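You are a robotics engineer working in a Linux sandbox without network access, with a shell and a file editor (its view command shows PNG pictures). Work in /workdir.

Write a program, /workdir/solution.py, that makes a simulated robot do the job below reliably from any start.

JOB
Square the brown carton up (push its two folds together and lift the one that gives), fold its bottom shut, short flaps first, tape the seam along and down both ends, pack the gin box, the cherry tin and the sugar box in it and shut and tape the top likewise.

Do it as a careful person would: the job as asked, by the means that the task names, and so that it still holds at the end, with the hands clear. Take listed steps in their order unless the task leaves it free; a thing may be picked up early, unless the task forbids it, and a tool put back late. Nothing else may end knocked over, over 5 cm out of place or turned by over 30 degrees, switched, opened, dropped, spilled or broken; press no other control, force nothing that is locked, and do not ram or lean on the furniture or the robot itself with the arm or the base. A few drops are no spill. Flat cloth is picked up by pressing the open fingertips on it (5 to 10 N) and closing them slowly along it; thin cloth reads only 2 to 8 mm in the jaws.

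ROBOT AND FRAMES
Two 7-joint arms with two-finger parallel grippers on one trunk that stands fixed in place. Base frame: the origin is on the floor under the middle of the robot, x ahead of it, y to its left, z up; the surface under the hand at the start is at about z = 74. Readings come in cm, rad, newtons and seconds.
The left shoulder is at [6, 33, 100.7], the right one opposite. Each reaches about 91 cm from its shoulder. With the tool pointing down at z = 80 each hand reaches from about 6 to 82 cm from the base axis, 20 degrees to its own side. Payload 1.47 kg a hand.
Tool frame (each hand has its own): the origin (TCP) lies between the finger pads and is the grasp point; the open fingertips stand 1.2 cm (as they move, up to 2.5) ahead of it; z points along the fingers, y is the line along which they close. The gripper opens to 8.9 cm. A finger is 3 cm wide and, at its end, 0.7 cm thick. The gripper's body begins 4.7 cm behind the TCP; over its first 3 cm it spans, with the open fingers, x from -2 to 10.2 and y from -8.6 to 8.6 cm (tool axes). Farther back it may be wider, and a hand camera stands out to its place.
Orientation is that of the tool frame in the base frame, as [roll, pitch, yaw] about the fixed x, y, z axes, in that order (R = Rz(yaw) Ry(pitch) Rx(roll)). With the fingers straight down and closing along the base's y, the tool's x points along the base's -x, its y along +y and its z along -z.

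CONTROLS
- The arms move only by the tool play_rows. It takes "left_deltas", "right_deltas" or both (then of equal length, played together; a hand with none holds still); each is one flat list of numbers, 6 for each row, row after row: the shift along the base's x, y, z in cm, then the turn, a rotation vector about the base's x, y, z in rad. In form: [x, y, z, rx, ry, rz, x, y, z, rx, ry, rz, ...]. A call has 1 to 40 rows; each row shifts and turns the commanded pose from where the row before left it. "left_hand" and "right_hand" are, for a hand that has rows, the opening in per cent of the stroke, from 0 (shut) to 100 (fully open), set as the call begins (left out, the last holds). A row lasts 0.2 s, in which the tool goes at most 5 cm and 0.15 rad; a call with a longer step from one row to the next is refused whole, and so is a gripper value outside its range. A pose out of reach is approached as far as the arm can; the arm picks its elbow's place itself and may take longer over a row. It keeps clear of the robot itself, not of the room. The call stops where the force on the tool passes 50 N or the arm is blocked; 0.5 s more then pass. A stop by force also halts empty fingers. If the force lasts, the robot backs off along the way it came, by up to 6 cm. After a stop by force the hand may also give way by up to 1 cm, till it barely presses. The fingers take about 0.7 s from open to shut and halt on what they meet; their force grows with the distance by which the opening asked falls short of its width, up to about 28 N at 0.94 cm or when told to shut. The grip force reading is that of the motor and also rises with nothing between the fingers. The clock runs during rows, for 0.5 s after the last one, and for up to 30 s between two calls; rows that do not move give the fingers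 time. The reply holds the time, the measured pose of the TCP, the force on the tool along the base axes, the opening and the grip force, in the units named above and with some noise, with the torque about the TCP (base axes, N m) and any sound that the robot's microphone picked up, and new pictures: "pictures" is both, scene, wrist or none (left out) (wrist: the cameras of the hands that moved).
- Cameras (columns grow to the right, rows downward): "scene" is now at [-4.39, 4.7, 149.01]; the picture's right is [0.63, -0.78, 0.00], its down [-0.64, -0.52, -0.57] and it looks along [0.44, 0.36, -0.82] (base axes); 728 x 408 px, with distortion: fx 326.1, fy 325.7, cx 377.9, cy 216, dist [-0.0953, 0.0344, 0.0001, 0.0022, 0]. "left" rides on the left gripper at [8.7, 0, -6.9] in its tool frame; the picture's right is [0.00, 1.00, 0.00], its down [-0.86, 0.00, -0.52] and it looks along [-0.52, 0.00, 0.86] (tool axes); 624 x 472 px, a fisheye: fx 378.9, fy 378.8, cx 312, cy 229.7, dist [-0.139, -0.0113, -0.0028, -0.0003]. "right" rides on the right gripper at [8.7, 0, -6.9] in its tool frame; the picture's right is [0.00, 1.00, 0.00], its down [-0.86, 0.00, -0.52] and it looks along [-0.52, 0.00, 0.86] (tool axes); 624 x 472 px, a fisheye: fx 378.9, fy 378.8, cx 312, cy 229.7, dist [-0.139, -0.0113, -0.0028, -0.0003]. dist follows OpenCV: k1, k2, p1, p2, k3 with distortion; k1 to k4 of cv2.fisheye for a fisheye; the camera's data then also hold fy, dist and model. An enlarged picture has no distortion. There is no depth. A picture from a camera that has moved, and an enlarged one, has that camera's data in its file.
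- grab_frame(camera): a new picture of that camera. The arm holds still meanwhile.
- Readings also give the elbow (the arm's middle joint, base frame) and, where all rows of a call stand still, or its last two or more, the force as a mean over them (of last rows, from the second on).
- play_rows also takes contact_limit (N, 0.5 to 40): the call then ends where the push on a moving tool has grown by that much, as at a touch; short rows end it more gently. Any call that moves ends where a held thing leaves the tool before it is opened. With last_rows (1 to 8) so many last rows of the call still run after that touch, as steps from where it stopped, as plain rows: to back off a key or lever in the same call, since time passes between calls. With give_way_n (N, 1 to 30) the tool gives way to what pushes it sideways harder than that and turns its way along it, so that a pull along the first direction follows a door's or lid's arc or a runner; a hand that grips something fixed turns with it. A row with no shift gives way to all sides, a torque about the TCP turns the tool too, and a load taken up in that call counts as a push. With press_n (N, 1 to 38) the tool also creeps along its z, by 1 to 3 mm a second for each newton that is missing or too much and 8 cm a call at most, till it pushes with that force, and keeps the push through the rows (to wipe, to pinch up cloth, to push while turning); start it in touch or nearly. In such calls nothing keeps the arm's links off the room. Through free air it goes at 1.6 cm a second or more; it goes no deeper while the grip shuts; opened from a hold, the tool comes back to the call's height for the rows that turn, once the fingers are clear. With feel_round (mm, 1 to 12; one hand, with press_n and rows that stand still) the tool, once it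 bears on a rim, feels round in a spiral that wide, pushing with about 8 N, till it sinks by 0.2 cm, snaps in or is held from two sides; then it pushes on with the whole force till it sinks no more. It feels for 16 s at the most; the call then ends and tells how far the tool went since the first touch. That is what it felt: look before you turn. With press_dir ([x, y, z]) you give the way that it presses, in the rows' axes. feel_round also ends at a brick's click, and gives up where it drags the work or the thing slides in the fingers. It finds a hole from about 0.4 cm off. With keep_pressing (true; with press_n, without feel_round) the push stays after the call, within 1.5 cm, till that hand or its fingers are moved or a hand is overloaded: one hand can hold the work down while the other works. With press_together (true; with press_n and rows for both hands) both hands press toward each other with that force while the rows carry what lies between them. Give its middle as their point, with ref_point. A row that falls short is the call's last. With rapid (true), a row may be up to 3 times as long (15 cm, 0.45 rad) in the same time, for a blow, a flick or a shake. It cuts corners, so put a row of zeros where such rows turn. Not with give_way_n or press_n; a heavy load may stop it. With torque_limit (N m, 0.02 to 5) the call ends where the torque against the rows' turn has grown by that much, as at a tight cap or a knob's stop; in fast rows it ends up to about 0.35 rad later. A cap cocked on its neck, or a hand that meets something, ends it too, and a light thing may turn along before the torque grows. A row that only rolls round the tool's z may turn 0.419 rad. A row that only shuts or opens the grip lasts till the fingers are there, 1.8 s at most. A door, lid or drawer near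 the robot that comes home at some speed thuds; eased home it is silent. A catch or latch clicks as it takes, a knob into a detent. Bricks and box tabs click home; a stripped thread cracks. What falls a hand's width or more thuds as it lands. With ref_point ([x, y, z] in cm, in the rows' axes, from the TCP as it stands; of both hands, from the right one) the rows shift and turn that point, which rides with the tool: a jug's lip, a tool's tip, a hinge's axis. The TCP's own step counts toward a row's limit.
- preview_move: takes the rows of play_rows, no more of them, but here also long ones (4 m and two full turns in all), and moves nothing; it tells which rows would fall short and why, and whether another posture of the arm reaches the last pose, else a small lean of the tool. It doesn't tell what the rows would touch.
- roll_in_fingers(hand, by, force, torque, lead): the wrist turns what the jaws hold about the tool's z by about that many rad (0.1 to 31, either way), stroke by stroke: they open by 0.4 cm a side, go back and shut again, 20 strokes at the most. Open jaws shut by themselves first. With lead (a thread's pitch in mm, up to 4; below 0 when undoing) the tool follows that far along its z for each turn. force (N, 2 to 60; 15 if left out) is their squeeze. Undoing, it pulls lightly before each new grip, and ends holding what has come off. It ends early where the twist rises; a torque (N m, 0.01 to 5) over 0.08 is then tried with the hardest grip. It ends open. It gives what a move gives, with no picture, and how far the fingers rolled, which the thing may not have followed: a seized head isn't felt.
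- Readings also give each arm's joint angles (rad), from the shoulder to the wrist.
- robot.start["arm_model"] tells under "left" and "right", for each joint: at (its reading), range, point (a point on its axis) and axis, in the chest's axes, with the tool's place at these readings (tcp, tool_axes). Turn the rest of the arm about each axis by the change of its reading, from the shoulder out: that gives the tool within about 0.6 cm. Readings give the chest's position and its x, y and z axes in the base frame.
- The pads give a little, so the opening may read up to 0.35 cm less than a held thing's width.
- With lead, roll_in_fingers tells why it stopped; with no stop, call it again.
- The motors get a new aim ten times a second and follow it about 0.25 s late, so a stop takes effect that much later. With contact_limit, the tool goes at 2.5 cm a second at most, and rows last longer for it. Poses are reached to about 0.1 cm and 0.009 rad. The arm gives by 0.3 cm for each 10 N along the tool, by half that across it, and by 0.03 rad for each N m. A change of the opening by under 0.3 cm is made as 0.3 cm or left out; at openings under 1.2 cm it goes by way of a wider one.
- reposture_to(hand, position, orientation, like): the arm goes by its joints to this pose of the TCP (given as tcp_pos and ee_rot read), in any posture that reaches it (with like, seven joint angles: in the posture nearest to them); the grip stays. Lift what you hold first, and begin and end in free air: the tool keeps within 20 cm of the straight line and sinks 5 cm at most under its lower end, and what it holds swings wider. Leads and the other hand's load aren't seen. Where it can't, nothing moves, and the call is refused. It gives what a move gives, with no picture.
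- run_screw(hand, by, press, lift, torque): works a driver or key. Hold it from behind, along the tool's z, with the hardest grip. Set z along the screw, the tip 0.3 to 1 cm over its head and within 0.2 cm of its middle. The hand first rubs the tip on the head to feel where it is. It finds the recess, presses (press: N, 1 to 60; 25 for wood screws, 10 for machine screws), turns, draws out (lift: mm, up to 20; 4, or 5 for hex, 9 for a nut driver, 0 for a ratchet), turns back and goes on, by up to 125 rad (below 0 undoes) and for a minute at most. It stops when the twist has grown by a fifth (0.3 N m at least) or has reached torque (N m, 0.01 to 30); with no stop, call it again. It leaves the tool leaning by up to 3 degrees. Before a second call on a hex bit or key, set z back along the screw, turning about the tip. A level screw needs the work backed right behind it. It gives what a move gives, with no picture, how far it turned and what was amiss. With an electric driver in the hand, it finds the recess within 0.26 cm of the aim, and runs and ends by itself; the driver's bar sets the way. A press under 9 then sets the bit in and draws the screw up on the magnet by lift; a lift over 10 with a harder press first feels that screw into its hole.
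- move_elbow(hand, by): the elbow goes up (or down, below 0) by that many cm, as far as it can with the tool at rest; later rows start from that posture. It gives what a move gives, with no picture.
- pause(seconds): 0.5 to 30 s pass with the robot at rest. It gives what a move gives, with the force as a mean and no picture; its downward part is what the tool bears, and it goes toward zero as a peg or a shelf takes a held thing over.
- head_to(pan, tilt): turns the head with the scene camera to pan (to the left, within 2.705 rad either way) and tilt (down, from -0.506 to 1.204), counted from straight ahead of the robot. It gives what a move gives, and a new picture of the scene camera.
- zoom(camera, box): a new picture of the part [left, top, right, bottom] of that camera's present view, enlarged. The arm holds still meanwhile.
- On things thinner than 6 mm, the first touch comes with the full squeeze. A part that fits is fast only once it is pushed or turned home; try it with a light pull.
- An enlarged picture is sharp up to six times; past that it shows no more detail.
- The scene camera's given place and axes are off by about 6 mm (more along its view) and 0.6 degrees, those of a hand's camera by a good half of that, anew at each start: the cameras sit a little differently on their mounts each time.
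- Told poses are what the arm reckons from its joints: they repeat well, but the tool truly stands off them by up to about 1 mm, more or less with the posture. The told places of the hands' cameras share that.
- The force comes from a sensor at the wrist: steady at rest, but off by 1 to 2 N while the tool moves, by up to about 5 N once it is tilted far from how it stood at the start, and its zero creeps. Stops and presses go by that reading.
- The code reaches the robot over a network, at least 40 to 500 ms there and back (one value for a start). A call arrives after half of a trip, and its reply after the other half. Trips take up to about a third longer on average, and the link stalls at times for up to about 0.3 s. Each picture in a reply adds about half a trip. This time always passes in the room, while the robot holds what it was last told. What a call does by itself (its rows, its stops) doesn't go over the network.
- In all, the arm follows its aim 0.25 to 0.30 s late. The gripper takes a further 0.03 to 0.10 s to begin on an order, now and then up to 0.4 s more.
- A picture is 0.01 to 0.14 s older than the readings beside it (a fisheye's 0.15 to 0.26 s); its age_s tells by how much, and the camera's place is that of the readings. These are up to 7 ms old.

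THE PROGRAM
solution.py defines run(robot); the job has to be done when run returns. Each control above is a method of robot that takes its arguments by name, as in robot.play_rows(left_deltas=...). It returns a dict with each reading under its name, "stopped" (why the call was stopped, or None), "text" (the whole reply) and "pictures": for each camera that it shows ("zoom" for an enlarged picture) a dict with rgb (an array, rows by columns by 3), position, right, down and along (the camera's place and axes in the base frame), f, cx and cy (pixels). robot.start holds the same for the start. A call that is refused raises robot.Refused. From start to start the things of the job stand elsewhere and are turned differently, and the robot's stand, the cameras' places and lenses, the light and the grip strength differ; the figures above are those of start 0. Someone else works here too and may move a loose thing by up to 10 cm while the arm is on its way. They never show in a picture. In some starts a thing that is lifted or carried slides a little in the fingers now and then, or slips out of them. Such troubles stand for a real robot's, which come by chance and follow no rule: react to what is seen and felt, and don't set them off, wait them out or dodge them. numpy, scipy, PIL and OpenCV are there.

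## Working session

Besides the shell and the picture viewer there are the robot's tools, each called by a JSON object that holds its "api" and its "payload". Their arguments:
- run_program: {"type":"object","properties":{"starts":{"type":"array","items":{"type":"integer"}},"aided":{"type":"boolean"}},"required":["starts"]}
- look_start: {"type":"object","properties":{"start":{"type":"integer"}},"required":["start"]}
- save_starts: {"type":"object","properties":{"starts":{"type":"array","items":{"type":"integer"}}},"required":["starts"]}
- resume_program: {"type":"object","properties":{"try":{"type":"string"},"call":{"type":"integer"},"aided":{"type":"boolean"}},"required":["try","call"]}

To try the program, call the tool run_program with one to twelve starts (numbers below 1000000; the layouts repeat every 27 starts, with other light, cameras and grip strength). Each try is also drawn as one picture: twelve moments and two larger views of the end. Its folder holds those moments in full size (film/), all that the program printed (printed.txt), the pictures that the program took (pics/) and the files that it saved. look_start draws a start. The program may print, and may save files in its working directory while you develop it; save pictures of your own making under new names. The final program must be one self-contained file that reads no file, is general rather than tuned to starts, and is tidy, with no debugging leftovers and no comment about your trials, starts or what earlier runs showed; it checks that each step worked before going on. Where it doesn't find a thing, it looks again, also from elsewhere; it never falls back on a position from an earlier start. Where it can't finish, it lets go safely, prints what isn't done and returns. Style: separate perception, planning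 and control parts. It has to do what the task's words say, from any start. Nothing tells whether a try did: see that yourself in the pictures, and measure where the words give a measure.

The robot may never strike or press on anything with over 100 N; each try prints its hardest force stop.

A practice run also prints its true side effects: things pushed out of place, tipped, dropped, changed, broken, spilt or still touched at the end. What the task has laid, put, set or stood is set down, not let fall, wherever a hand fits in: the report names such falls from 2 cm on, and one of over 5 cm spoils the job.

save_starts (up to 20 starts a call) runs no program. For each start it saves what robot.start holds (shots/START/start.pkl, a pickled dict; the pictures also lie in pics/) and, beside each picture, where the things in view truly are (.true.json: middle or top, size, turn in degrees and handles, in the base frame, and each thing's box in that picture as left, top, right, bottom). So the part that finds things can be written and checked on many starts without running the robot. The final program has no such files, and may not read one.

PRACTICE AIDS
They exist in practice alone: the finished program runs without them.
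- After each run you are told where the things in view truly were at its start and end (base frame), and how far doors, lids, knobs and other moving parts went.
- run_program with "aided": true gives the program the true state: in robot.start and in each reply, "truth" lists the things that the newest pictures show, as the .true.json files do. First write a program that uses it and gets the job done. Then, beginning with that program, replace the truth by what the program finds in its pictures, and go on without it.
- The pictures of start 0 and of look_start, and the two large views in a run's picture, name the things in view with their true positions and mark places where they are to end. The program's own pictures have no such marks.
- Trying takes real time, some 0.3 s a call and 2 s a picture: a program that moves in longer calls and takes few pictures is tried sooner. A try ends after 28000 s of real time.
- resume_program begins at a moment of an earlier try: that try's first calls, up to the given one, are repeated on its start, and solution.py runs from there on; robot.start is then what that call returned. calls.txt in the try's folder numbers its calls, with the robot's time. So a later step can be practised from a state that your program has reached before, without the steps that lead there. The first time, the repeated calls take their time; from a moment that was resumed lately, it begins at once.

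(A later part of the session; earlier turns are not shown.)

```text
truly, at the start (base frame, cm): brown carton middle [37.8, 24.4, 74.2], turned -92.0 degrees; gin box middle [58.6, 54.4, 75.7], turned 1.0 degrees; brown carton inside top [33.4, 24.6, 82.3], turned -92.0 degrees; cherry tin middle [39.1, 51.5, 76.0], turned -19.0 degrees; sugar box middle [28.7, 46.4, 75.7], turned 6.0 degrees; brown carton back top flap middle [46.3, 8.0, 75.1], turned to 0.0 degrees (shut 90.0, open 0.0); red tape gun middle [47.4, -10.5, 76.9], turned -19.0 degrees; brown carton back wall middle [37.2, 8.4, 75.1], turned to 178.0 degrees (shut 90.0, open 0.0); brown carton back bottom flap middle [28.0, 8.8, 75.1], turned to 0.0 degrees (shut 90.0, open 0.0); brown carton front top flap middle [47.0, 24.0, 74.2], turned to 0.0 degrees (shut 90.0, open 0.0); brown carton left top flap middle [46.7, 28.0, 74.8], turned to 0.0 degrees (shut 90.0, open 0.0); leaflet middle [75.3, 16.8, 87.3], turned -89.0 degrees; brown carton left wall middle [38.0, 28.4, 74.8], turned to 2.0 degrees (shut 90.0, open 0.0); brown carton front bottom flap middle [28.7, 24.8, 74.2], turned to 0.0 degrees (shut 90.0, open 0.0); brown carton left bottom flap middle [29.3, 28.8, 74.8], turned to 0.0 degrees (shut 90.0, open 0.0)
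truly, at the end (base frame, cm): brown carton middle [43.8, 21.6, 79.2], turned 15.0 degrees; gin box middle [46.5, 14.5, 76.4], turned -31.0 degrees; brown carton inside top [45.9, 13.7, 74.8], turned 15.0 degrees; cherry tin middle [52.7, 17.9, 76.7], turned -84.0 degrees; sugar box middle [40.3, 9.2, 76.5], turned 59.0 degrees; red tape gun middle [48.5, -10.8, 80.8], turned -19.0 degrees; brown carton back wall middle [48.3, 5.9, 79.2], turned to 91.2 degrees (shut 90.0, open 0.0); brown carton back top flap middle [47.3, 9.8, 84.3], turned to 90.1 degrees (shut 90.0, open 0.0); brown carton left top flap middle [38.2, 11.8, 83.9], turned to 89.9 degrees (shut 90.0, open 0.0); brown carton left wall middle [34.3, 10.6, 79.2], turned to 88.8 degrees (shut 90.0, open 0.0); brown carton back bottom flap middle [47.3, 9.8, 74.2], turned to 90.0 degrees (shut 90.0, open 0.0); brown carton left bottom flap middle [38.2, 11.8, 74.5], turned to 89.7 degrees (shut 90.0, open 0.0); bar caddy middle [47.4, -36.5, 76.9], turned -90.0 degrees; brown carton front top flap middle [44.9, 17.7, 84.3], turned to 90.2 degrees (shut 90.0, open 0.0); brown carton right top flap middle [53.9, 15.8, 83.9], turned to 89.9 degrees (shut 90.0, open 0.0); brown carton front bottom flap middle [44.9, 17.7, 74.2], turned to 90.0 degrees (shut 90.0, open 0.0)
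truly, parts that move: brown carton back top flap turns from 90 (shut) to 0 (open) degrees: 0 at the start, -0.1 to 90.3 on the way, 90.1 at the end; brown carton back wall turns from 90 (shut) to 0 (open) degrees: 178 at the start, 45 to 178 on the way, 91.2 at the end; brown carton back bottom flap turns from 90 (shut) to 0 (open) degrees: 0 at the start, 0 to 90.3 on the way, 90 at the end; brown carton front top flap turns from 90 (shut) to 0 (open) degrees: 0 at the start, 0 to 90.3 on the way, 90.2 at the end; brown carton left top flap turns from 90 (shut) to 0 (open) degrees: 0 at the start, 0 to 123.7 on the way, 89.9 at the end; brown carton left wall turns from 90 (shut) to 0 (open) degrees: 2 at the start, 2 to 135 on the way, 88.8 at the end; brown carton front bottom flap turns from 90 (shut) to 0 (open) degrees: 0 at the start, 0 to 90.3 on the way, 90 at the end; brown carton left bottom flap turns from 90 (shut) to 0 (open) degrees: 0 at the start, 0 to 153.1 on the way, 89.7 at the end
 -0.94 -1.14  2.1   2.13 -0.47 -0.82] [ 0.81 -0.35  0.03  2.52 -0.98  0.88  1.77]
SOUND short time_s: 843.1
left_tcp_pos: [23.01, 32.01, 116.01]
left_ee_rot: [3.138, -0.002, -0.26]
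left_wrist_force: [0.1, 0.0, -0.3]
left_ft_torque: [0.01, 0.05, 0.01]
left_gripper_width: 1.99
left_g
Beginning a step anew: a move has ended short.
The gun has to swing [ 2.18 -0.96 -1.13  2.09  2.1  -0.5  -0.81]
The posture was refused right [ 2.18 -0.96 -1.13  2.09  2.1  -0.5  -0.81] [ 0.81 -0.35  0.03  2.52 -0.98  0.88  1.77]
SOUND short time_s: 865.4
left_tcp_pos: [23.01, 32.01, 116.01]
left_ee_rot: [3.138, -0.002, -0.26]
left_wrist_force: [0.0, -0.1, -0.3]
left_ft_torque: [0.02, 0.03, 0.01]
left_gripper_width: 1.99
left_
Beginning a step anew: a move has ended short.
The gun has to swing [ 2.17 -0.96 -1.13  2.1   2.11 -0.49 -0.81]
The posture was refused right [ 2.17 -0.96 -1.13  2.1   2.11 -0.49 -0.81] [ 0.81 -0.35  0.03  2.52 -0.98  0.88  1.77]
SOUND short time_s: 887.8
left_tcp_pos: [23.0, 32.01, 116.01]
left_ee_rot: [3.138, -0.002, -0.26]
left_wrist_force: [0.1, -0.1, -0.3]
left_ft_torque: [0.03, 0.05, 0.01]
left_gripper_width: 1.99
left_g
Beginning a step anew: a move has ended short.
The gun has to swing [ 2.17 -0.97 -1.14  2.09  2.13 -0.49 -0.85]
The posture was refused right [ 2.17 -0.97 -1.14  2.09  2.13 -0.49 -0.85] [ 0.81 -0.35  0.03  2.52 -0.98  0.88  1.77]
SOUND short time_s: 910.9
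left_tcp_pos: [22.99, 32.01, 116.01]
left_ee_rot: [3.138, -0.002, -0.26]
left_wrist_force: [0.0, -0.1, -0.2]
left_ft_torque: [0.01, 0.02, 0.0]
left_gripper_width: 1.99
left_g
Beginning a step anew: a move has ended short.
The gun has to swing [ 2.18 -0.98 -1.15  2.09  2.13 -0.49 -0.86]
The posture was refused right [ 2.18 -0.98 -1.15  2.09  2.13 -0.49 -0.86] [ 0.81 -0.35  0.03  2.52 -0.98  0.88  1.77]
SOUND short time_s: 934.9
left_tcp_pos: [22.99, 32.01, 116.01]
left_ee_rot: [3.138, -0.002, -0.26]
left_wrist_force: [0.0, 0.1, -0.4]
left_ft_torque: [-0.02, 0.03, 0.01]
left_gripper_width: 1.99
left_
FAILED in 19 return_gun
The gun has to swing [ 2.18 -0.99 -1.15  2.09  2.13 -0.49 -0.87]
The posture was refused right [ 2.18 -0.99 -1.15  2.09  2.13 -0.49 -0.87] [ 0.81 -0.35  0.03  2.52 -0.98  0.88  1.77]
SOUND short time_s: 958.9
left_tcp_pos: [23.0, 32.01, 116.01]
left_ee_rot: [3.138, -0.002, -0.26]
left_wrist_force: [0.1, 0.0, -0.2]
left_ft_torque: [0.0, 0.03, 0.01]
left_gripper_width: 1.99
left_gri
While letting go: a move has ended short.
END after 19 return_gun call 498 real 1758

start 105: the program ran to its end; ended at 863 s after 424 calls; force stops 0; side effects: none; picture: runs/079_start105/film.png
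truly, at the start (base frame, cm): gin box middle [71.2, 32.1, 75.7], turned 87.0 degrees; brown carton inside top [44.8, 17.3, 82.3], turned -94.0 degrees; cherry tin middle [53.3, 45.3, 76.0], turned -72.0 degrees; sugar box middle [42.8, 37.3, 75.7], turned 25.0 degrees; brown carton back wall middle [48.1, 1.0, 75.1], turned to 178.0 degrees (shut 90.0, open 0.0); brown carton back bottom flap middle [39.0, 1.6, 75.1], turned to 0.0 degrees (shut 90.0, open 0.0); brown carton back top flap middle [57.2, 0.3, 75.1], turned to 0.0 degrees (shut 90.0, open 0.0); brown carton front bottom flap middle [40.1, 17.6, 74.2], turned to 0.0 degrees (shut 90.0, open 0.0); brown carton left wall middle [49.5, 20.9, 74.8], turned to 2.0 degrees (shut 90.0, open 0.0); brown carton left bottom flap middle [40.8, 21.6, 74.8], turned to 0.0 degrees (shut 90.0, open 0.0); brown carton front top flap middle [58.4, 16.3, 74.2], turned to 0.0 degrees (shut 90.0, open 0.0); brown carton left top flap middle [58.3, 20.3, 74.8], turned to 0.0 degrees (shut 90.0, open 0.0); red tape gun middle [58.4, -21.5, 76.9], turned -11.0 degrees
truly, at the end (base frame, cm): brown carton middle [49.8, 14.1, 79.2], turned 1.0 degrees; gin box middle [49.5, 5.2, 76.4], turned -44.0 degrees; brown carton inside top [50.1, 5.9, 74.8], turned 1.0 degrees; cherry tin middle [42.6, 3.1, 76.7], turned 36.0 degrees; sugar box middle [56.9, 8.8, 76.5], turned -134.0 degrees
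truly, parts that move: brown carton back wall turns from 90 (shut) to 0 (open) degrees: 178 at the start, 45 to 178 on the way, 91.1 at the end; brown carton back bottom flap turns from 90 (shut) to 0 (open) degrees: 0 at the start, 0 to 90.3 on the way, 90 at the end; brown carton back top flap turns from 90 (shut) to 0 (open) degrees: 0 at the start, -0.3 to 90.3 on the way, 90.1 at the end; brown carton front bottom flap turns from 90 (shut) to 0 (open) degrees: 0 at the start, 0 to 90.3 on the way, 90 at the end; brown carton left wall turns from 90 (shut) to 0 (open) degrees: 2 at the start, 2 to 135 on the way, 88.9 at the end; brown carton left bottom flap turns from 90 (shut) to 0 (open) degrees: 0 at the start, 0 to 151.6 on the way, 89.7 at the end; brown carton front top flap turns from 90 (shut) to 0 (open) degrees: 0 at the start, -0.1 to 90.3 on the way, 90.2 at the end; brown carton left top flap turns from 90 (shut) to 0 (open) degrees: 0 at the start, 0 to 125.1 on the way, 89.9 at the end
The posture was refused right [ 2.56 -0.75 -1.84  2.42  1.18 -1.17 -0.92] [-0.04 -0.94  0.02  2.18  0.01  1.9  -0.29]
The robot chooses
END after 20 park call 424 real 1590

start 75: the program ran to its end; ended at 920 s after 429 calls; force stops 0; side effects: none; picture: runs/079_start75/film.png
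truly, at the start (base frame, cm): brown carton middle [40.7, 19.7, 74.2], turned -98.0 degrees; gin box middle [62.6, 33.8, 75.7], turned -96.0 degrees; brown carton inside top [36.3, 20.3, 82.3], turned -98.0 degrees; cherry tin middle [50.6, 44.9, 76.0], turned -48.0 degrees; sugar box middle [39.5, 46.9, 75.7], turned -95.0 degrees; brown carton back top flap middle [47.6, 2.7, 75.1], turned to 0.0 degrees (shut 90.0, open 0.0); brown carton back wall middle [38.6, 3.9, 75.1], turned to 178.0 degrees (shut 90.0, open 0.0); brown carton back bottom flap middle [29.5, 5.1, 75.1], turned to 0.0 degrees (shut 90.0, open 0.0); brown carton front top flap middle [49.8, 18.5, 74.2], turned to 0.0 degrees (shut 90.0, open 0.0); red tape gun middle [52.9, -17.4, 76.9], turned 14.0 degrees; brown carton left top flap middle [49.9, 22.5, 74.8], turned to 0.0 degrees (shut 90.0, open 0.0); brown carton left wall middle [41.2, 23.7, 74.8], turned to 2.0 degrees (shut 90.0, open 0.0); brown carton front bottom flap middle [31.7, 20.9, 74.2], turned to 0.0 degrees (shut 90.0, open 0.0); brown carton left bottom flap middle [32.6, 24.9, 74.8], turned to 0.0 degrees (shut 90.0, open 0.0); leaflet middle [79.8, 17.4, 87.3], turned -87.0 degrees
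truly, at the end (base frame, cm): brown carton middle [49.5, 13.9, 79.2], turned 2.0 degrees; gin box middle [48.8, 4.9, 76.4], turned 136.0 degrees; brown carton inside top [49.8, 5.8, 74.8], turned 2.0 degrees; cherry tin middle [42.1, 2.8, 76.7], turned 61.0 degrees; sugar box middle [56.0, 8.9, 76.5], turned -132.0 degrees
truly, parts that move: brown carton back top flap turns from 90 (shut) to 0 (open) degrees: 0 at the start, -0.4 to 90.3 on the way, 90.1 at the end; brown carton back wall turns from 90 (shut) to 0 (open) degrees: 178 at the start, 45 to 178 on the way, 91.1 at the end; brown carton back bottom flap turns from 90 (shut) to 0 (open) degrees: 0 at the start, 0 to 90.3 on the way, 90 at the end; brown carton front top flap turns from 90 (shut) to 0 (open) degrees: 0 at the start, 0 to 90.3 on the way, 90.2 at the end; brown carton left top flap turns from 90 (shut) to 0 (open) degrees: 0 at the start, 0 to 125.1 on the way, 89.9 at the end; brown carton left wall turns from 90 (shut) to 0 (open) degrees: 2 at the start, 2 to 135 on the way, 88.9 at the end; brown carton front bottom flap turns from 90 (shut) to 0 (open) degrees: 0 at the start, -0.2 to 90.3 on the way, 90 at the end; brown carton left bottom flap turns from 90 (shut) to 0 (open) degrees: 0 at the start, 0 to 151.2 on the way, 89.7 at the end
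The gun has to swing [ 0.16 -0.44  0.17  2.79  0.07  0.    0.02]
END after 20 park call 429 real 1621

start 76: the program ran to its end; ended at 1134 s after 608 calls; force stops 0; side effects: none; picture: runs/079_start76/film.png
truly, at the start (base frame, cm): gin box middle [81.8, 39.1, 75.7], turned 148.0 degrees; brown carton inside top [60.3, 8.7, 82.3], turned -113.0 degrees; cherry tin middle [69.3, 29.3, 76.0], turned -41.0 degrees; sugar box middle [57.9, 37.4, 75.7], turned 75.0 degrees; brown carton right bottom flap middle [48.7, -8.1, 74.5], turned to -0.0 degrees (shut 90.0, open 0.0); brown carton back bottom flap middle [49.9, -4.2, 75.1], turned to 0.0 degrees (shut 90.0, open 0.0); brown carton back wall middle [58.3, -7.7, 75.1], turned to 178.0 degrees (shut 90.0, open 0.0); brown carton back top flap middle [66.8, -11.2, 75.1], turned to 0.0 degrees (shut 90.0, open 0.0); brown carton front bottom flap middle [56.0, 10.5, 74.2], turned to 0.0 degrees (shut 90.0, open 0.0); brown carton left bottom flap middle [57.9, 14.1, 74.8], turned to 0.0 degrees (shut 90.0, open 0.0); brown carton left wall middle [66.0, 10.7, 74.8], turned to 2.0 degrees (shut 90.0, open 0.0); red tape gun middle [72.5, -25.7, 76.9], turned 15.0 degrees; brown carton front top flap middle [72.9, 3.5, 74.2], turned to 0.0 degrees (shut 90.0, open 0.0); brown carton left top flap middle [74.1, 7.4, 74.8], turned to 0.0 degrees (shut 90.0, open 0.0)
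truly, at the end (base frame, cm): brown carton middle [54.3, 12.0, 79.2], turned -2.0 degrees; gin box middle [53.3, 3.2, 76.4], turned -50.0 degrees; brown carton inside top [53.9, 3.8, 74.8], turned -2.0 degrees; cherry tin middle [46.3, 1.8, 76.7], turned 62.0 degrees; sugar box middle [60.7, 6.0, 76.5], turned 42.0 degrees
truly, parts that move: brown carton right bottom flap turns from 90 (shut) to 0 (open) degrees: -0 at the start, -0.3 to 147.3 on the way, 89.7 at the end; brown carton back bottom flap turns from 90 (shut) to 0 (open) degrees: 0 at the start, 0 to 90.3 on the way, 90 at the end; brown carton back wall turns from 90 (shut) to 0 (open) degrees: 178 at the start, 45 to 178 on the way, 91.1 at the end; brown carton back top flap turns from 90 (shut) to 0 (open) degrees: 0 at the start, -0.1 to 90.3 on the way, 90.2 at the end; brown carton front bottom flap turns from 90 (shut) to 0 (open) degrees: 0 at the start, -0.2 to 90.3 on the way, 90 at the end; brown carton left bottom flap turns from 90 (shut) to 0 (open) degrees: 0 at the start, 0 to 154 on the way, 89.7 at the end; brown carton left wall turns from 90 (shut) to 0 (open) degrees: 2 at the start, 2 to 135 on the way, 88.9 at the end; brown carton front top flap turns from 90 (shut) to 0 (open) degrees: 0 at the start, 0 to 90.3 on the way, 90.2 at the end
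Beginning a step anew: there was nothing to press on.
MOVED tape gun (64.2 -29.5 14.9) (64.6 -30.4 18.3) 0.95
The gun has to swing [ 0.69 -0.45 -0.26  2.37  1.07  0.37  0.76]
The posture was refused right [ 0.69 -0.45 -0.26  2.37  1.07  0.37  0.76] [ 0.11 -0.15  0.07  2.46  0.93  0.08 -0.98]
Beginning a step anew: something is in the way of a hand.
SOUND 507 heard: thud
Beginning a step anew: a move did not get to its end: stopped in row 8 (right hand): the held thing left the tool; the commanded pose is now the measured one.
Beginning a step anew: something is in the way of a hand.
Beginning a step anew: something is in the way of a hand.
TRUE MOVE 559 red tape gun [ 77.6 -29.8  76.9] [ 76.2 -29.1  76.9] 21.0 0
TRUE MOVE 562 red tape gun [ 76.2 -29.1  76.9] [ 74.7 -28.5  76.9] 21.0 0
TRUE MOVE 563 red tape gun [ 74.7 -28.5  76.9] [ 72.9 -27.9  76.9] 21.0 0
TRUE MOVE 564 red tape gun [ 72.9 -27.9  76.9] [ 71.3 -27.3  76.9] 21.0 0
TRUE MOVE 565 red tape gun [ 71.3 -27.3  76.9] [ 69.7 -26.6  76.9] 21.0 0
END after 20 park call 608 real 1982

start 77: the program ran to its end; ended at 571 s after 305 calls; force stops 0; side effects: none; picture: runs/079_start77/film.png
truly, at the start (base frame, cm): brown carton middle [52.1, 14.8, 74.2], turned -72.0 degrees; gin box middle [68.7, 44.6, 75.7], turned 0.0 degrees; brown carton inside top [47.9, 13.5, 82.3], turned -72.0 degrees; cherry tin middle [61.0, 33.6, 76.0], turned -21.0 degrees; sugar box middle [46.9, 39.0, 75.7], turned -117.0 degrees; brown carton back bottom flap middle [48.2, -3.2, 75.1], turned to 0.0 degrees (shut 90.0, open 0.0); brown carton back wall middle [56.9, -0.4, 75.1], turned to 178.0 degrees (shut 90.0, open 0.0); brown carton front bottom flap middle [43.4, 12.1, 74.2], turned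 to 0.0 degrees (shut 90.0, open 0.0); brown carton left bottom flap middle [42.6, 16.0, 74.8], turned to 0.0 degrees (shut 90.0, open 0.0); brown carton left wall middle [50.9, 18.6, 74.8], turned to 2.0 degrees (shut 90.0, open 0.0); brown carton back top flap middle [65.6, 2.3, 75.1], turned to 0.0 degrees (shut 90.0, open 0.0); brown carton front top flap middle [60.8, 17.6, 74.2], turned to 0.0 degrees (shut 90.0, open 0.0); brown carton left top flap middle [59.2, 21.3, 74.8], turned to 0.0 degrees (shut 90.0, open 0.0); red tape gun middle [65.0, -20.9, 76.9], turned -6.0 degrees
truly, at the end (base frame, cm): brown carton middle [50.0, 1.1, 87.1], turned 11.0 degrees; gin box middle [68.7, 44.6, 75.7], turned 0.0 degrees; brown carton inside top [48.5, 9.2, 91.6], turned 11.0 degrees; cherry tin middle [61.0, 33.6, 76.0], turned -21.0 degrees; sugar box middle [46.9, 39.0, 75.7], turned -117.0 degrees; brown carton left bottom flap middle [40.8, 7.6, 91.8], turned to 90.4 degrees (shut 90.0, open 0.0); brown carton back bottom flap middle [48.2, 13.3, 92.2], turned to 90.2 degrees (shut 90.0, open 0.0); brown carton back wall middle [47.5, 17.3, 87.1], turned to 92.0 degrees (shut 90.0, open 0.0); brown carton left wall middle [36.7, 6.9, 87.1], turned to 88.0 degrees (shut 90.0, open 0.0); brown carton front bottom flap middle [49.2, 5.1, 92.2], turned to 90.3 degrees (shut 90.0, open 0.0)
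truly, parts that move: brown carton back bottom flap turns from 90 (shut) to 0 (open) degrees: 0 at the start, 0 to 90.3 on the way, 90.2 at the end; brown carton back wall turns from 90 (shut) to 0 (open) degrees: 178 at the start, 45 to 178 on the way, 92 at the end; brown carton front bottom flap turns from 90 (shut) to 0 (open) degrees: 0 at the start, -0.2 to 90.3 on the way, 90.3 at the end; brown carton left bottom flap turns from 90 (shut) to 0 (open) degrees: 0 at the start, 0 to 153.9 on the way, 90.4 at the end; brown carton left wall turns from 90 (shut) to 0 (open) degrees: 2 at the start, 2 to 135 on the way, 88 at the end; brown carton back top flap turns from 90 (shut) to 0 (open) degrees: 0 at the start, -0.3 to 0.8 on the way, -0 at the end; brown carton front top flap turns from 90 (shut) to 0 (open) degrees: 0 at the start, 0 to 1.5 on the way, 1 at the end; brown carton left top flap turns from 90 (shut) to 0 (open) degrees: 0 at the start, 0 to 0 on the way, 0 at the end
SOUND 191 heard: thud
Beginning a step anew: a move did not get to its end: stopped in row 6 (right hand): the held thing left the tool; the commanded pose is now the measured one.
Beginning a step anew: a move did not get to its end: stopped (right hand): the held thing left the tool; the commanded pose is now the measured one.
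Beginning a step anew: something is in the way of a hand.
Beginning a step anew: something is in the way of a hand.
TRUE MOVE 244 red tape gun [ 51.9 -16.9  76.9] [ 53.7 -16.7  76.9] -122.0 0
TRUE MOVE 245 red tape gun [ 53.7 -16.7  76.9] [ 55.5 -16.7  76.9] -122.0 0
TRUE MOVE 246 red tape gun [ 55.5 -16.7  76.9] [ 57.2 -16.6  76.9] -122.0 0
TRUE MOVE 247 red tape gun [ 57.2 -16.6  76.9] [ 59.  -16.6  76.9] -122.0 0
TRUE MOVE 248 red tape gun [ 59.  -16.6  76.9] [ 60.7 -16.4  76.9] -120.0 0
Beginning a step anew: something is in the way of a hand.
TRUE MOVE 273 red tape gun [ 62.3 -16.4  76.9] [ 63.3 -16.3  76.9] -116.0 0
TRUE MOVE 274 red tape gun [ 63.3 -16.3  76.9] [ 64.3 -16.2  76.9] -114.0 0
TRUE MOVE 275 red tape gun [ 64.3 -16.2  76.9] [ 65.4 -16.1  76.9] -113.0 0
Beginning a step anew: a move did not get to its end: stopped in row 15 (right hand): the held thing left the tool; the commanded pose is now the measured one.
FAILED in 7 return_gun
END after 7 return_gun call 305 real 1039

start 78: the program ran to its end; ended at 805 s after 457 calls; force stops 1, the hardest at 50 N; side effects: none; picture: runs/079_start78/film.png
truly, at the start (base frame, cm): brown carton middle [49.2, 16.9, 74.2], turned -94.0 degrees; gin box middle [71.2, 32.1, 75.7], turned 87.0 degrees; brown carton inside top [44.8, 17.3, 82.3], turned -94.0 degrees; cherry tin middle [53.3, 45.3, 76.0], turned -72.0 degrees; sugar box middle [42.8, 37.3, 75.7], turned 25.0 degrees; brown carton back wall middle [48.1, 1.0, 75.1], turned to 178.0 degrees (shut 90.0, open 0.0); brown carton back bottom flap middle [39.0, 1.6, 75.1], turned to 0.0 degrees (shut 90.0, open 0.0); brown carton back top flap middle [57.2, 0.3, 75.1], turned to 0.0 degrees (shut 90.0, open 0.0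); brown carton front bottom flap middle [40.1, 17.6, 74.2], turned to 0.0 degrees (shut 90.0, open 0.0); brown carton left wall middle [49.5, 20.9, 74.8], turned to 2.0 degrees (shut 90.0, open 0.0); brown carton left bottom flap middle [40.8, 21.6, 74.8], turned to 0.0 degrees (shut 90.0, open 0.0); brown carton front top flap middle [58.4, 16.3, 74.2], turned to 0.0 degrees (shut 90.0, open 0.0); brown carton left top flap middle [58.3, 20.3, 74.8], turned to 0.0 degrees (shut 90.0, open 0.0); red tape gun middle [58.4, -21.5, 76.9], turned -11.0 degrees
truly, at the end (base frame, cm): brown carton middle [49.8, 13.8, 79.2], turned 2.0 degrees; gin box middle [49.3, 4.8, 76.4], turned -44.0 degrees; brown carton inside top [50.1, 5.6, 74.8], turned 2.0 degrees; cherry tin middle [42.6, 2.8, 76.7], turned 36.0 degrees; sugar box middle [56.7, 8.5, 76.5], turned -133.0 degrees
truly, parts that move: brown carton back wall turns from 90 (shut) to 0 (open) degrees: 178 at the start, 45 to 178 on the way, 91.1 at the end; brown carton back bottom flap turns from 90 (shut) to 0 (open) degrees: 0 at the start, -0.3 to 90.3 on the way, 90 at the end; brown carton back top flap turns from 90 (shut) to 0 (open) degrees: 0 at the start, 0 to 90.3 on the way, 90.2 at the end; brown carton front bottom flap turns from 90 (shut) to 0 (open) degrees: 0 at the start, -0.4 to 90.3 on the way, 90 at the end; brown carton left wall turns from 90 (shut) to 0 (open) degrees: 2 at the start, 2 to 135 on the way, 88.9 at the end; brown carton left bottom flap turns from 90 (shut) to 0 (open) degrees: 0 at the start, 0 to 151.6 on the way, 89.7 at the end; brown carton front top flap turns from 90 (shut) to 0 (open) degrees: 0 at the start, -0.1 to 90.3 on the way, 90.2 at the end; brown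 carton left top flap turns from 90 (shut) to 0 (open) degrees: 0 at the start, 0 to 124.8 on the way, 89.9 at the end
Beginning a step anew: a move did not get to its end: stopped in row 17 (right hand): the force on the tool passed its limit at 50 N (the readings are from after the stop); the commanded pose is now t
TRUE MOVE 233 gin box [71.2 32.1 75.7] [71.  28.9 75.7] 87.0 0
TRUE MOVE 234 gin box [71.  28.9 75.7] [70.6 24.6 75.7] 87.0 0
Beginning a step anew: the gin box is not between the fingers.
END after 20 park call 457 real 1541

start 79: the program ran to its end; ended at 913 s after 474 calls; force stops 0; side effects: none; picture: runs/079_start79/film.png
truly, at the start (base frame, cm): brown carton middle [60.6, 14.4, 74.2], turned -91.0 degrees; gin box middle [84.1, 43.7, 75.7], turned 23.0 degrees; brown carton inside top [56.1, 14.4, 82.3], turned -91.0 degrees; cherry tin middle [72.0, 36.9, 76.0], turned -160.0 degrees; sugar box middle [61.1, 35.5, 75.7], turned -170.0 degrees; brown carton back bottom flap middle [51.1, -1.5, 75.1], turned to 0.0 degrees (shut 90.0, open 0.0); brown carton back wall middle [60.3, -1.6, 75.1], turned to 178.0 degrees (shut 90.0, open 0.0); brown carton front bottom flap middle [51.4, 14.5, 74.2], turned to 0.0 degrees (shut 90.0, open 0.0); brown carton left bottom flap middle [51.9, 18.5, 74.8], turned to 0.0 degrees (shut 90.0, open 0.0); brown carton back top flap middle [69.4, -1.8, 75.1], turned to 0.0 degrees (shut 90.0, open 0.0); brown carton left wall middle [60.6, 18.4, 74.8], turned to 2.0 degrees (shut 90.0, open 0.0); brown carton front top flap middle [69.7, 14.2, 74.2], turned to 0.0 degrees (shut 90.0, open 0.0); brown carton left top flap middle [69.4, 18.2, 74.8], turned to 0.0 degrees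 (shut 90.0, open 0.0)
truly, at the end (base frame, cm): brown carton middle [61.0, 6.3, 79.2], turned -10.0 degrees; gin box middle [58.9, -2.3, 76.4], turned 122.0 degrees; cherry tin middle [51.7, -3.1, 76.7], turned -65.0 degrees; sugar box middle [66.9, -0.4, 76.5], turned 34.0 degrees
truly, parts that move: brown carton back bottom flap turns from 90 (shut) to 0 (open) degrees: 0 at the start, 0 to 90.3 on the way, 90 at the end; brown carton back wall turns from 90 (shut) to 0 (open) degrees: 178 at the start, 45 to 178 on the way, 91.1 at the end; brown carton front bottom flap turns from 90 (shut) to 0 (open) degrees: 0 at the start, -0.2 to 90.3 on the way, 90 at the end; brown carton left bottom flap turns from 90 (shut) to 0 (open) degrees: 0 at the start, 0 to 149.3 on the way, 89.7 at the end; brown carton back top flap turns from 90 (shut) to 0 (open) degrees: 0 at the start, -1 to 90.3 on the way, 90.1 at the end; brown carton left wall turns from 90 (shut) to 0 (open) degrees: 2 at the start, 2 to 135 on the way, 88.9 at the end; brown carton front top flap turns from 90 (shut) to 0 (open) degrees: 0 at the start, 0 to 90.3 on the way, 90.2 at the end; brown carton left top flap turns from 90 (shut) to 0 (open) degrees: 0 at the start, 0 to 122.2 on the way, 89.9 at the end
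END after 20 park call 474 real 1597

start 80: the program ran to its end; ended at 449 s after 267 calls; force stops 0; side effects: none; picture: runs/079_start80/film.png
truly, at the start (base frame, cm): gin box middle [71.9, 44.2, 75.7], turned 48.0 degrees; brown carton inside top [50.5, 20.4, 82.3], turned -101.0 degrees; cherry tin middle [60.6, 45.9, 76.0], turned 19.0 degrees; sugar box middle [43.3, 44.1, 75.7], turned -117.0 degrees; brown carton back bottom flap middle [42.9, 5.6, 75.1], turned to 0.0 degrees (shut 90.0, open 0.0); brown carton back wall middle [51.8, 3.9, 75.1], turned to 178.0 degrees (shut 90.0, open 0.0); brown carton back top flap middle [60.8, 2.1, 75.1], turned to 0.0 degrees (shut 90.0, open 0.0); brown carton front bottom flap middle [45.9, 21.3, 74.2], turned to 0.0 degrees (shut 90.0, open 0.0); brown carton left bottom flap middle [47.1, 25.2, 74.8], turned to 0.0 degrees (shut 90.0, open 0.0); brown carton left wall middle [55.7, 23.5, 74.8], turned to 2.0 degrees (shut 90.0, open 0.0); brown carton front top flap middle [63.9, 17.8, 74.2], turned to 0.0 degrees (shut 90.0, open 0.0); brown carton left top flap middle [64.2, 21.8, 74.8], turned to 0.0 degrees (shut 90.0, open 0.0); red tape gun middle [56.7, -21.8, 76.9], turned -2.0 degrees
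truly, at the end (base frame, cm): brown carton middle [50.7, -2.2, 87.1], turned 3.0 degrees; gin box middle [71.9, 44.2, 75.7], turned 48.0 degrees; brown carton inside top [50.3, 5.9, 91.6], turned 3.0 degrees; cherry tin middle [60.6, 45.9, 76.0], turned 19.0 degrees; sugar box middle [43.3, 44.1, 75.7], turned -117.0 degrees; brown carton left bottom flap middle [42.5, 5.4, 91.8], turned to 90.0 degrees (shut 90.0, open 0.0); brown carton left wall middle [38.4, 5.3, 87.1], turned to 87.6 degrees (shut 90.0, open 0.0); brown carton back bottom flap middle [50.7, 10.1, 92.2], turned to 90.2 degrees (shut 90.0, open 0.0); brown carton back wall middle [50.5, 14.1, 87.1], turned to 92.4 degrees (shut 90.0, open 0.0)
truly, parts that move: brown carton back bottom flap turns from 90 (shut) to 0 (open) degrees: 0 at the start, 0 to 90.3 on the way, 90.2 at the end; brown carton back wall turns from 90 (shut) to 0 (open) degrees: 178 at the start, 45 to 178 on the way, 92.4 at the end; brown carton back top flap turns from 90 (shut) to 0 (open) degrees: 0 at the start, -0.1 to 0.7 on the way, 0.4 at the end; brown carton front bottom flap turns from 90 (shut) to 0 (open) degrees: 0 at the start, 0 to 90.3 on the way, 90.2 at the end; brown carton left bottom flap turns from 90 (shut) to 0 (open) degrees: 0 at the start, 0 to 151.2 on the way, 90 at the end; brown carton left wall turns from 90 (shut) to 0 (open) degrees: 2 at the start, 2 to 135 on the way, 87.6 at the end; brown carton front top flap turns from 90 (shut) to 0 (open) degrees: 0 at the start, 0 to 1.1 on the way, 1.1 at the end; brown carton left top flap turns from 90 (shut) to 0 (open) degrees: 0 at the start, 0 to 0 on the way, 0 at the end
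SOUND 189 heard: thud
Beginning a step anew: a move did not get to its end: stopped in row 17 (right hand): the held thing left the tool; the commanded pose is now the measured one.
Beginning a step anew: the tape gun is not between the fingers.
SOUND 235 heard: thud
Beginning a step anew: a move did not get to its end: stopped in row 16 (right hand): the held thing left the tool; the commanded pose is now the measured one.
Beginning a step anew: there is no getting at the handle of the tape gun.
Beginning a step anew: the right arm has no posture for its next move.
Beginning a step anew: the right arm has no posture for its next move.
FAILED in 7 return_gun
END after 7 return_gun call 267 real 859
```

```bash
cd /workdir; f(){ grep -v '^  roll\|^choose\|^  File\|^    \|^Traceback\|^<run\|^$\|^carton\|^  # ' | sed 's/| l \[[^|]*|//' | cut -c1-190; }; echo 80; sed -n '/== 6 tape/,$p' runs/079_start80/log.txt | f
```

```text
80
== 6 tape call 107 t 204.2
  repo 108 left [ 0.09 -0.1   0.12  1.98  0.52  1.19  1.62] -> [ 0.01 -0.94  0.01  2.18  0.02  1.9  -0.23] off 0.00 max 1.86 dt 3.1 clear 5.8 []
  repo 109 right [0.31 0.06 0.15 1.82 0.49 1.1  1.82] -> [ 0.04 -0.94 -0.02  2.18 -0.01  1.9  -0.24] off 0.00 max 2.05 dt 3.3 clear 5.8 []
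  repo 111 right [ 0.04 -0.94 -0.02  2.18 -0.01  1.9  -0.24] -> [-0.69 -0.73  0.77  2.45 -0.35  0.71  0.44] off 0.02 max 1.19 dt 3.7 clear 16.9 []
  repo 112 right [-0.69 -0.73  0.77  2.45 -0.35  0.71  0.44] -> [-1.46 -0.53  1.59  2.73 -0.59 -0.48  1.03] off 0.05 max 1.19 dt 2.2 clear 12.0 []
sight tape gun (47.8 -23.4 -1.7) (47.5 -23.3 -1.7) 0.9 0.05
gripped t 231.4  r [51.91, -23.56, 77.0] F[-0.9, 0.8, 0.4] w2.18
weights [-0.8 -0.8 -5.1] [-0.7 -0.5 -4.1] [ 0.65  0.3  -0.66  1.32  0.97  1.5   1.49]
  slip h [-0.07 -0.03 -0.13] about v -1.3 about w 0.1
  repo 132 left [ 0.01 -0.94  0.01  2.18  0.02  1.9  -0.23] -> [ 0.44 -0.32  0.29  2.23 -0.14  1.    0.81] off 0.02 max 1.04 dt 2.7 clear 3.7 []
STOP stopped in row 1 (left hand): the held thing left the tool; the commanded pose is now the measured one
at t 255.0  r [61.48, -8.99, 119.09] F[-0.7, -0.5, -4.3] w2.18
held t 259.5  r [61.46, -8.99, 119.1] F[-1.0, -0.5, -4.2] w2.18
seat [ 0.11  0.06 -0.55] [ 0.05 -0.07 -0.13]
aside t 296.1  r [55.85, 5.9, 113.49] F[0.1, -0.7, 3.5] w2.18
  slip h [ 0.59 -0.03 -0.2 ] about v -1.1 about w 0.2
  slip h [ 0.62  0.11 -0.19] about v -1.2 about w -1.1
  repo 184 left [ 0.44 -0.21 -0.14  2.2   0.47  0.91  0.09] -> [-0.6  -1.    0.23  2.17  0.21  1.96 -0.65] off 0.03 max 1.05 dt 2.3 clear 6.5 []
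tape contrast [0.35 0.35 0.35 0.35 0.36 0.35 0.35 0.37 0.36 0.37 0.37 0.38]
tape contrast [0.41 0.4  0.39 0.39]
== 7 return_gun call 186 t 334.3
SOUND 189 heard: thud
STOP stopped in row 17 (right hand): the held thing left the tool; the commanded pose is now the measured one
at t 341.2  r [52.05, -23.2, 98.7] F[-0.2, -0.4, -1.1] w0.0
Beginning a step anew: a move did not get to its end: stopped in row 17 (right hand): the held thing left the tool; the commanded pose is now the measured one.
TROUBLE t 341.2  r [52.05, -23.2, 98.7] F[-0.2, -0.4, -1.1] w0.0
  repo 195 right [ 0.26 -0.34 -0.12  2.61 -1.07  0.18  1.16] -> [ 0.04 -0.94 -0.01  2.18 -0.01  1.9  -0.24] off 0.00 max 1.72 dt 2.9 clear 11.8 []
sight tape gun (47.8 -23.4 -1.7) (49.0 -26.0 -13.7) 0.0 1.0
find tape gun (46.5 -20.0 -35.2) 0.78  
  repo 198 right [ 0.04 -0.94 -0.01  2.18 -0.01  1.9  -0.24] -> [-0.08 -0.    0.53  2.51 -1.34  0.68  2.18] off 0.15 max 2.42 dt 5.3 clear 5.6 []
sight tape gun (46.5 -20.0 -35.2) (45.6 -19.4 -35.3) 0.79 0.06
  repo 201 right [-0.08 -0.01  0.53  2.51 -1.34  0.68  2.18] -> [-0.07 -0.02  0.54  2.52 -1.32  0.69  2.19] off 0.02 max 0.02 dt 1.7 clear 5.2 []
sight tape gun (45.6 -19.4 -35.3) (45.6 -19.3 -35.8) 0.79 0.05
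missed with 2.74
Beginning a step anew: the tape gun is not between the fingers.
TROUBLE t 372.2  r [49.18, -21.9, 77.51] F[0.4, -0.2, -1.4] w5.48
  repo 214 right [ 0.03 -0.31  0.45  2.48 -0.88  0.76  1.71] -> [ 0.04 -0.94 -0.01  2.18 -0.01  1.9  -0.24] off 0.01 max 1.95 dt 3.1 clear 9.1 []
sight tape gun (45.6 -19.3 -35.8) (48.1 -19.7 -47.8) 0.0 1.0
find tape gun (45.7 -20.7 -22.9) 0.93  
  repo 217 right [ 0.04 -0.94 -0.01  2.18 -0.01  1.9  -0.24] -> [-1.09 -0.68  1.64  2.72  0.32 -0.05  0.79] off 0.01 max 1.95 dt 4.7 clear 7.9 []
sight tape gun (45.7 -20.7 -22.9) (45.4 -20.6 -22.8) 0.91 0.05
  repo 220 right [-1.09 -0.68  1.64  2.73  0.32 -0.05  0.79] -> [-1.07 -0.68  1.64  2.73  0.33 -0.05  0.8 ] off 0.01 max 0.02 dt 1.8 clear 8.6 []
sight tape gun (45.4 -20.6 -22.8) (45.4 -20.6 -22.8) 0.91 0.05
gripped t 408.1  r [49.48, -22.24, 76.88] F[0.2, -1.0, 0.2] w2.18
SOUND 235 heard: thud
STOP stopped in row 16 (right hand): the held thing left the tool; the commanded pose is now the measured one
at t 415.3  r [48.72, -9.35, 114.84] F[-0.9, -0.7, -1.6] w0.0
Beginning a step anew: a move did not get to its end: stopped in row 16 (right hand): the held thing left the tool; the commanded pose is now the measured one.
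TROUBLE t 415.3  r [48.72, -9.35, 114.84] F[-0.9, -0.7, -1.6] w0.0
  repo 240 right [-0.08 -0.54  0.35  2.38  1.38  0.75  0.59] -> [-0.02 -0.94  0.01  2.18  0.01  1.9  -0.27] off 0.02 max 1.38 dt 2.5 clear 17.7 []
sight tape gun (47.8 -23.4 -1.7) (49.7 -25.7 -13.7) 0.0 1.0
find tape gun (79.2 15.9 -138.3) 0.49  on side
  repo 243 right [-0.02 -0.94  0.01  2.18  0.01  1.9  -0.27] -> [ 0.25 -0.17 -0.02  2.05 -0.    1.26 -1.34] off 0.01 max 1.07 dt 3.3 clear 14.9 []
find tape gun (82.8 -81.8 133.8) 0.0 upturned 
  repo 246 right [ 0.25 -0.17 -0.02  2.05 -0.    1.26 -1.34] -> [ 0.73  0.41 -0.02  1.32  0.01  1.41 -0.87] off 0.01 max 0.73 dt 3.3 clear 8.1 []
find tape gun (79.9 17.5 -119.8) 0.79  
Beginning a step anew: there is no getting at the handle of the tape gun.
TROUBLE t 433.0  r [50.89, 5.87, 103.01] F[0.0, -0.6, 0.1] w8.88
  repo 252 right [ 0.73  0.42 -0.02  1.31  0.01  1.41 -0.86] -> [ 0.04 -0.94 -0.02  2.18 -0.01  1.9  -0.24] off 0.00 max 1.36 dt 2.5 clear 8.2 []
sight tape gun (79.9 17.5 -119.8) (76.9 17.1 -131.8) 0.0 1.0
find tape gun (79.1 15.8 -139.4) 0.48  on side
swing right -99.0 None 1
Beginning a step anew: the right arm has no posture for its next move.
TROUBLE t 438.3  r [22.97, -33.06, 115.99] F[0.0, -0.3, 0.2] w8.88
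sight tape gun (79.9 17.5 -119.8) (76.9 17.1 -131.8) 0.0 1.0
find tape gun (79.1 15.9 -139.3) 0.48  on side
swing right -99.0 None 1
Beginning a step anew: the right arm has no posture for its next move.
TROUBLE t 441.8  r [23.02, -33.04, 116.0] F[0.2, -0.4, 0.1] w8.88
sight tape gun (79.9 17.5 -119.8) (76.9 17.1 -131.8) 0.0 1.0
find tape gun (79.2 16.0 -138.7) 0.49  on side
swing right -99.0 None 1
FAILED in 7 return_gun
END after 7 return_gun call 267 real 859
```

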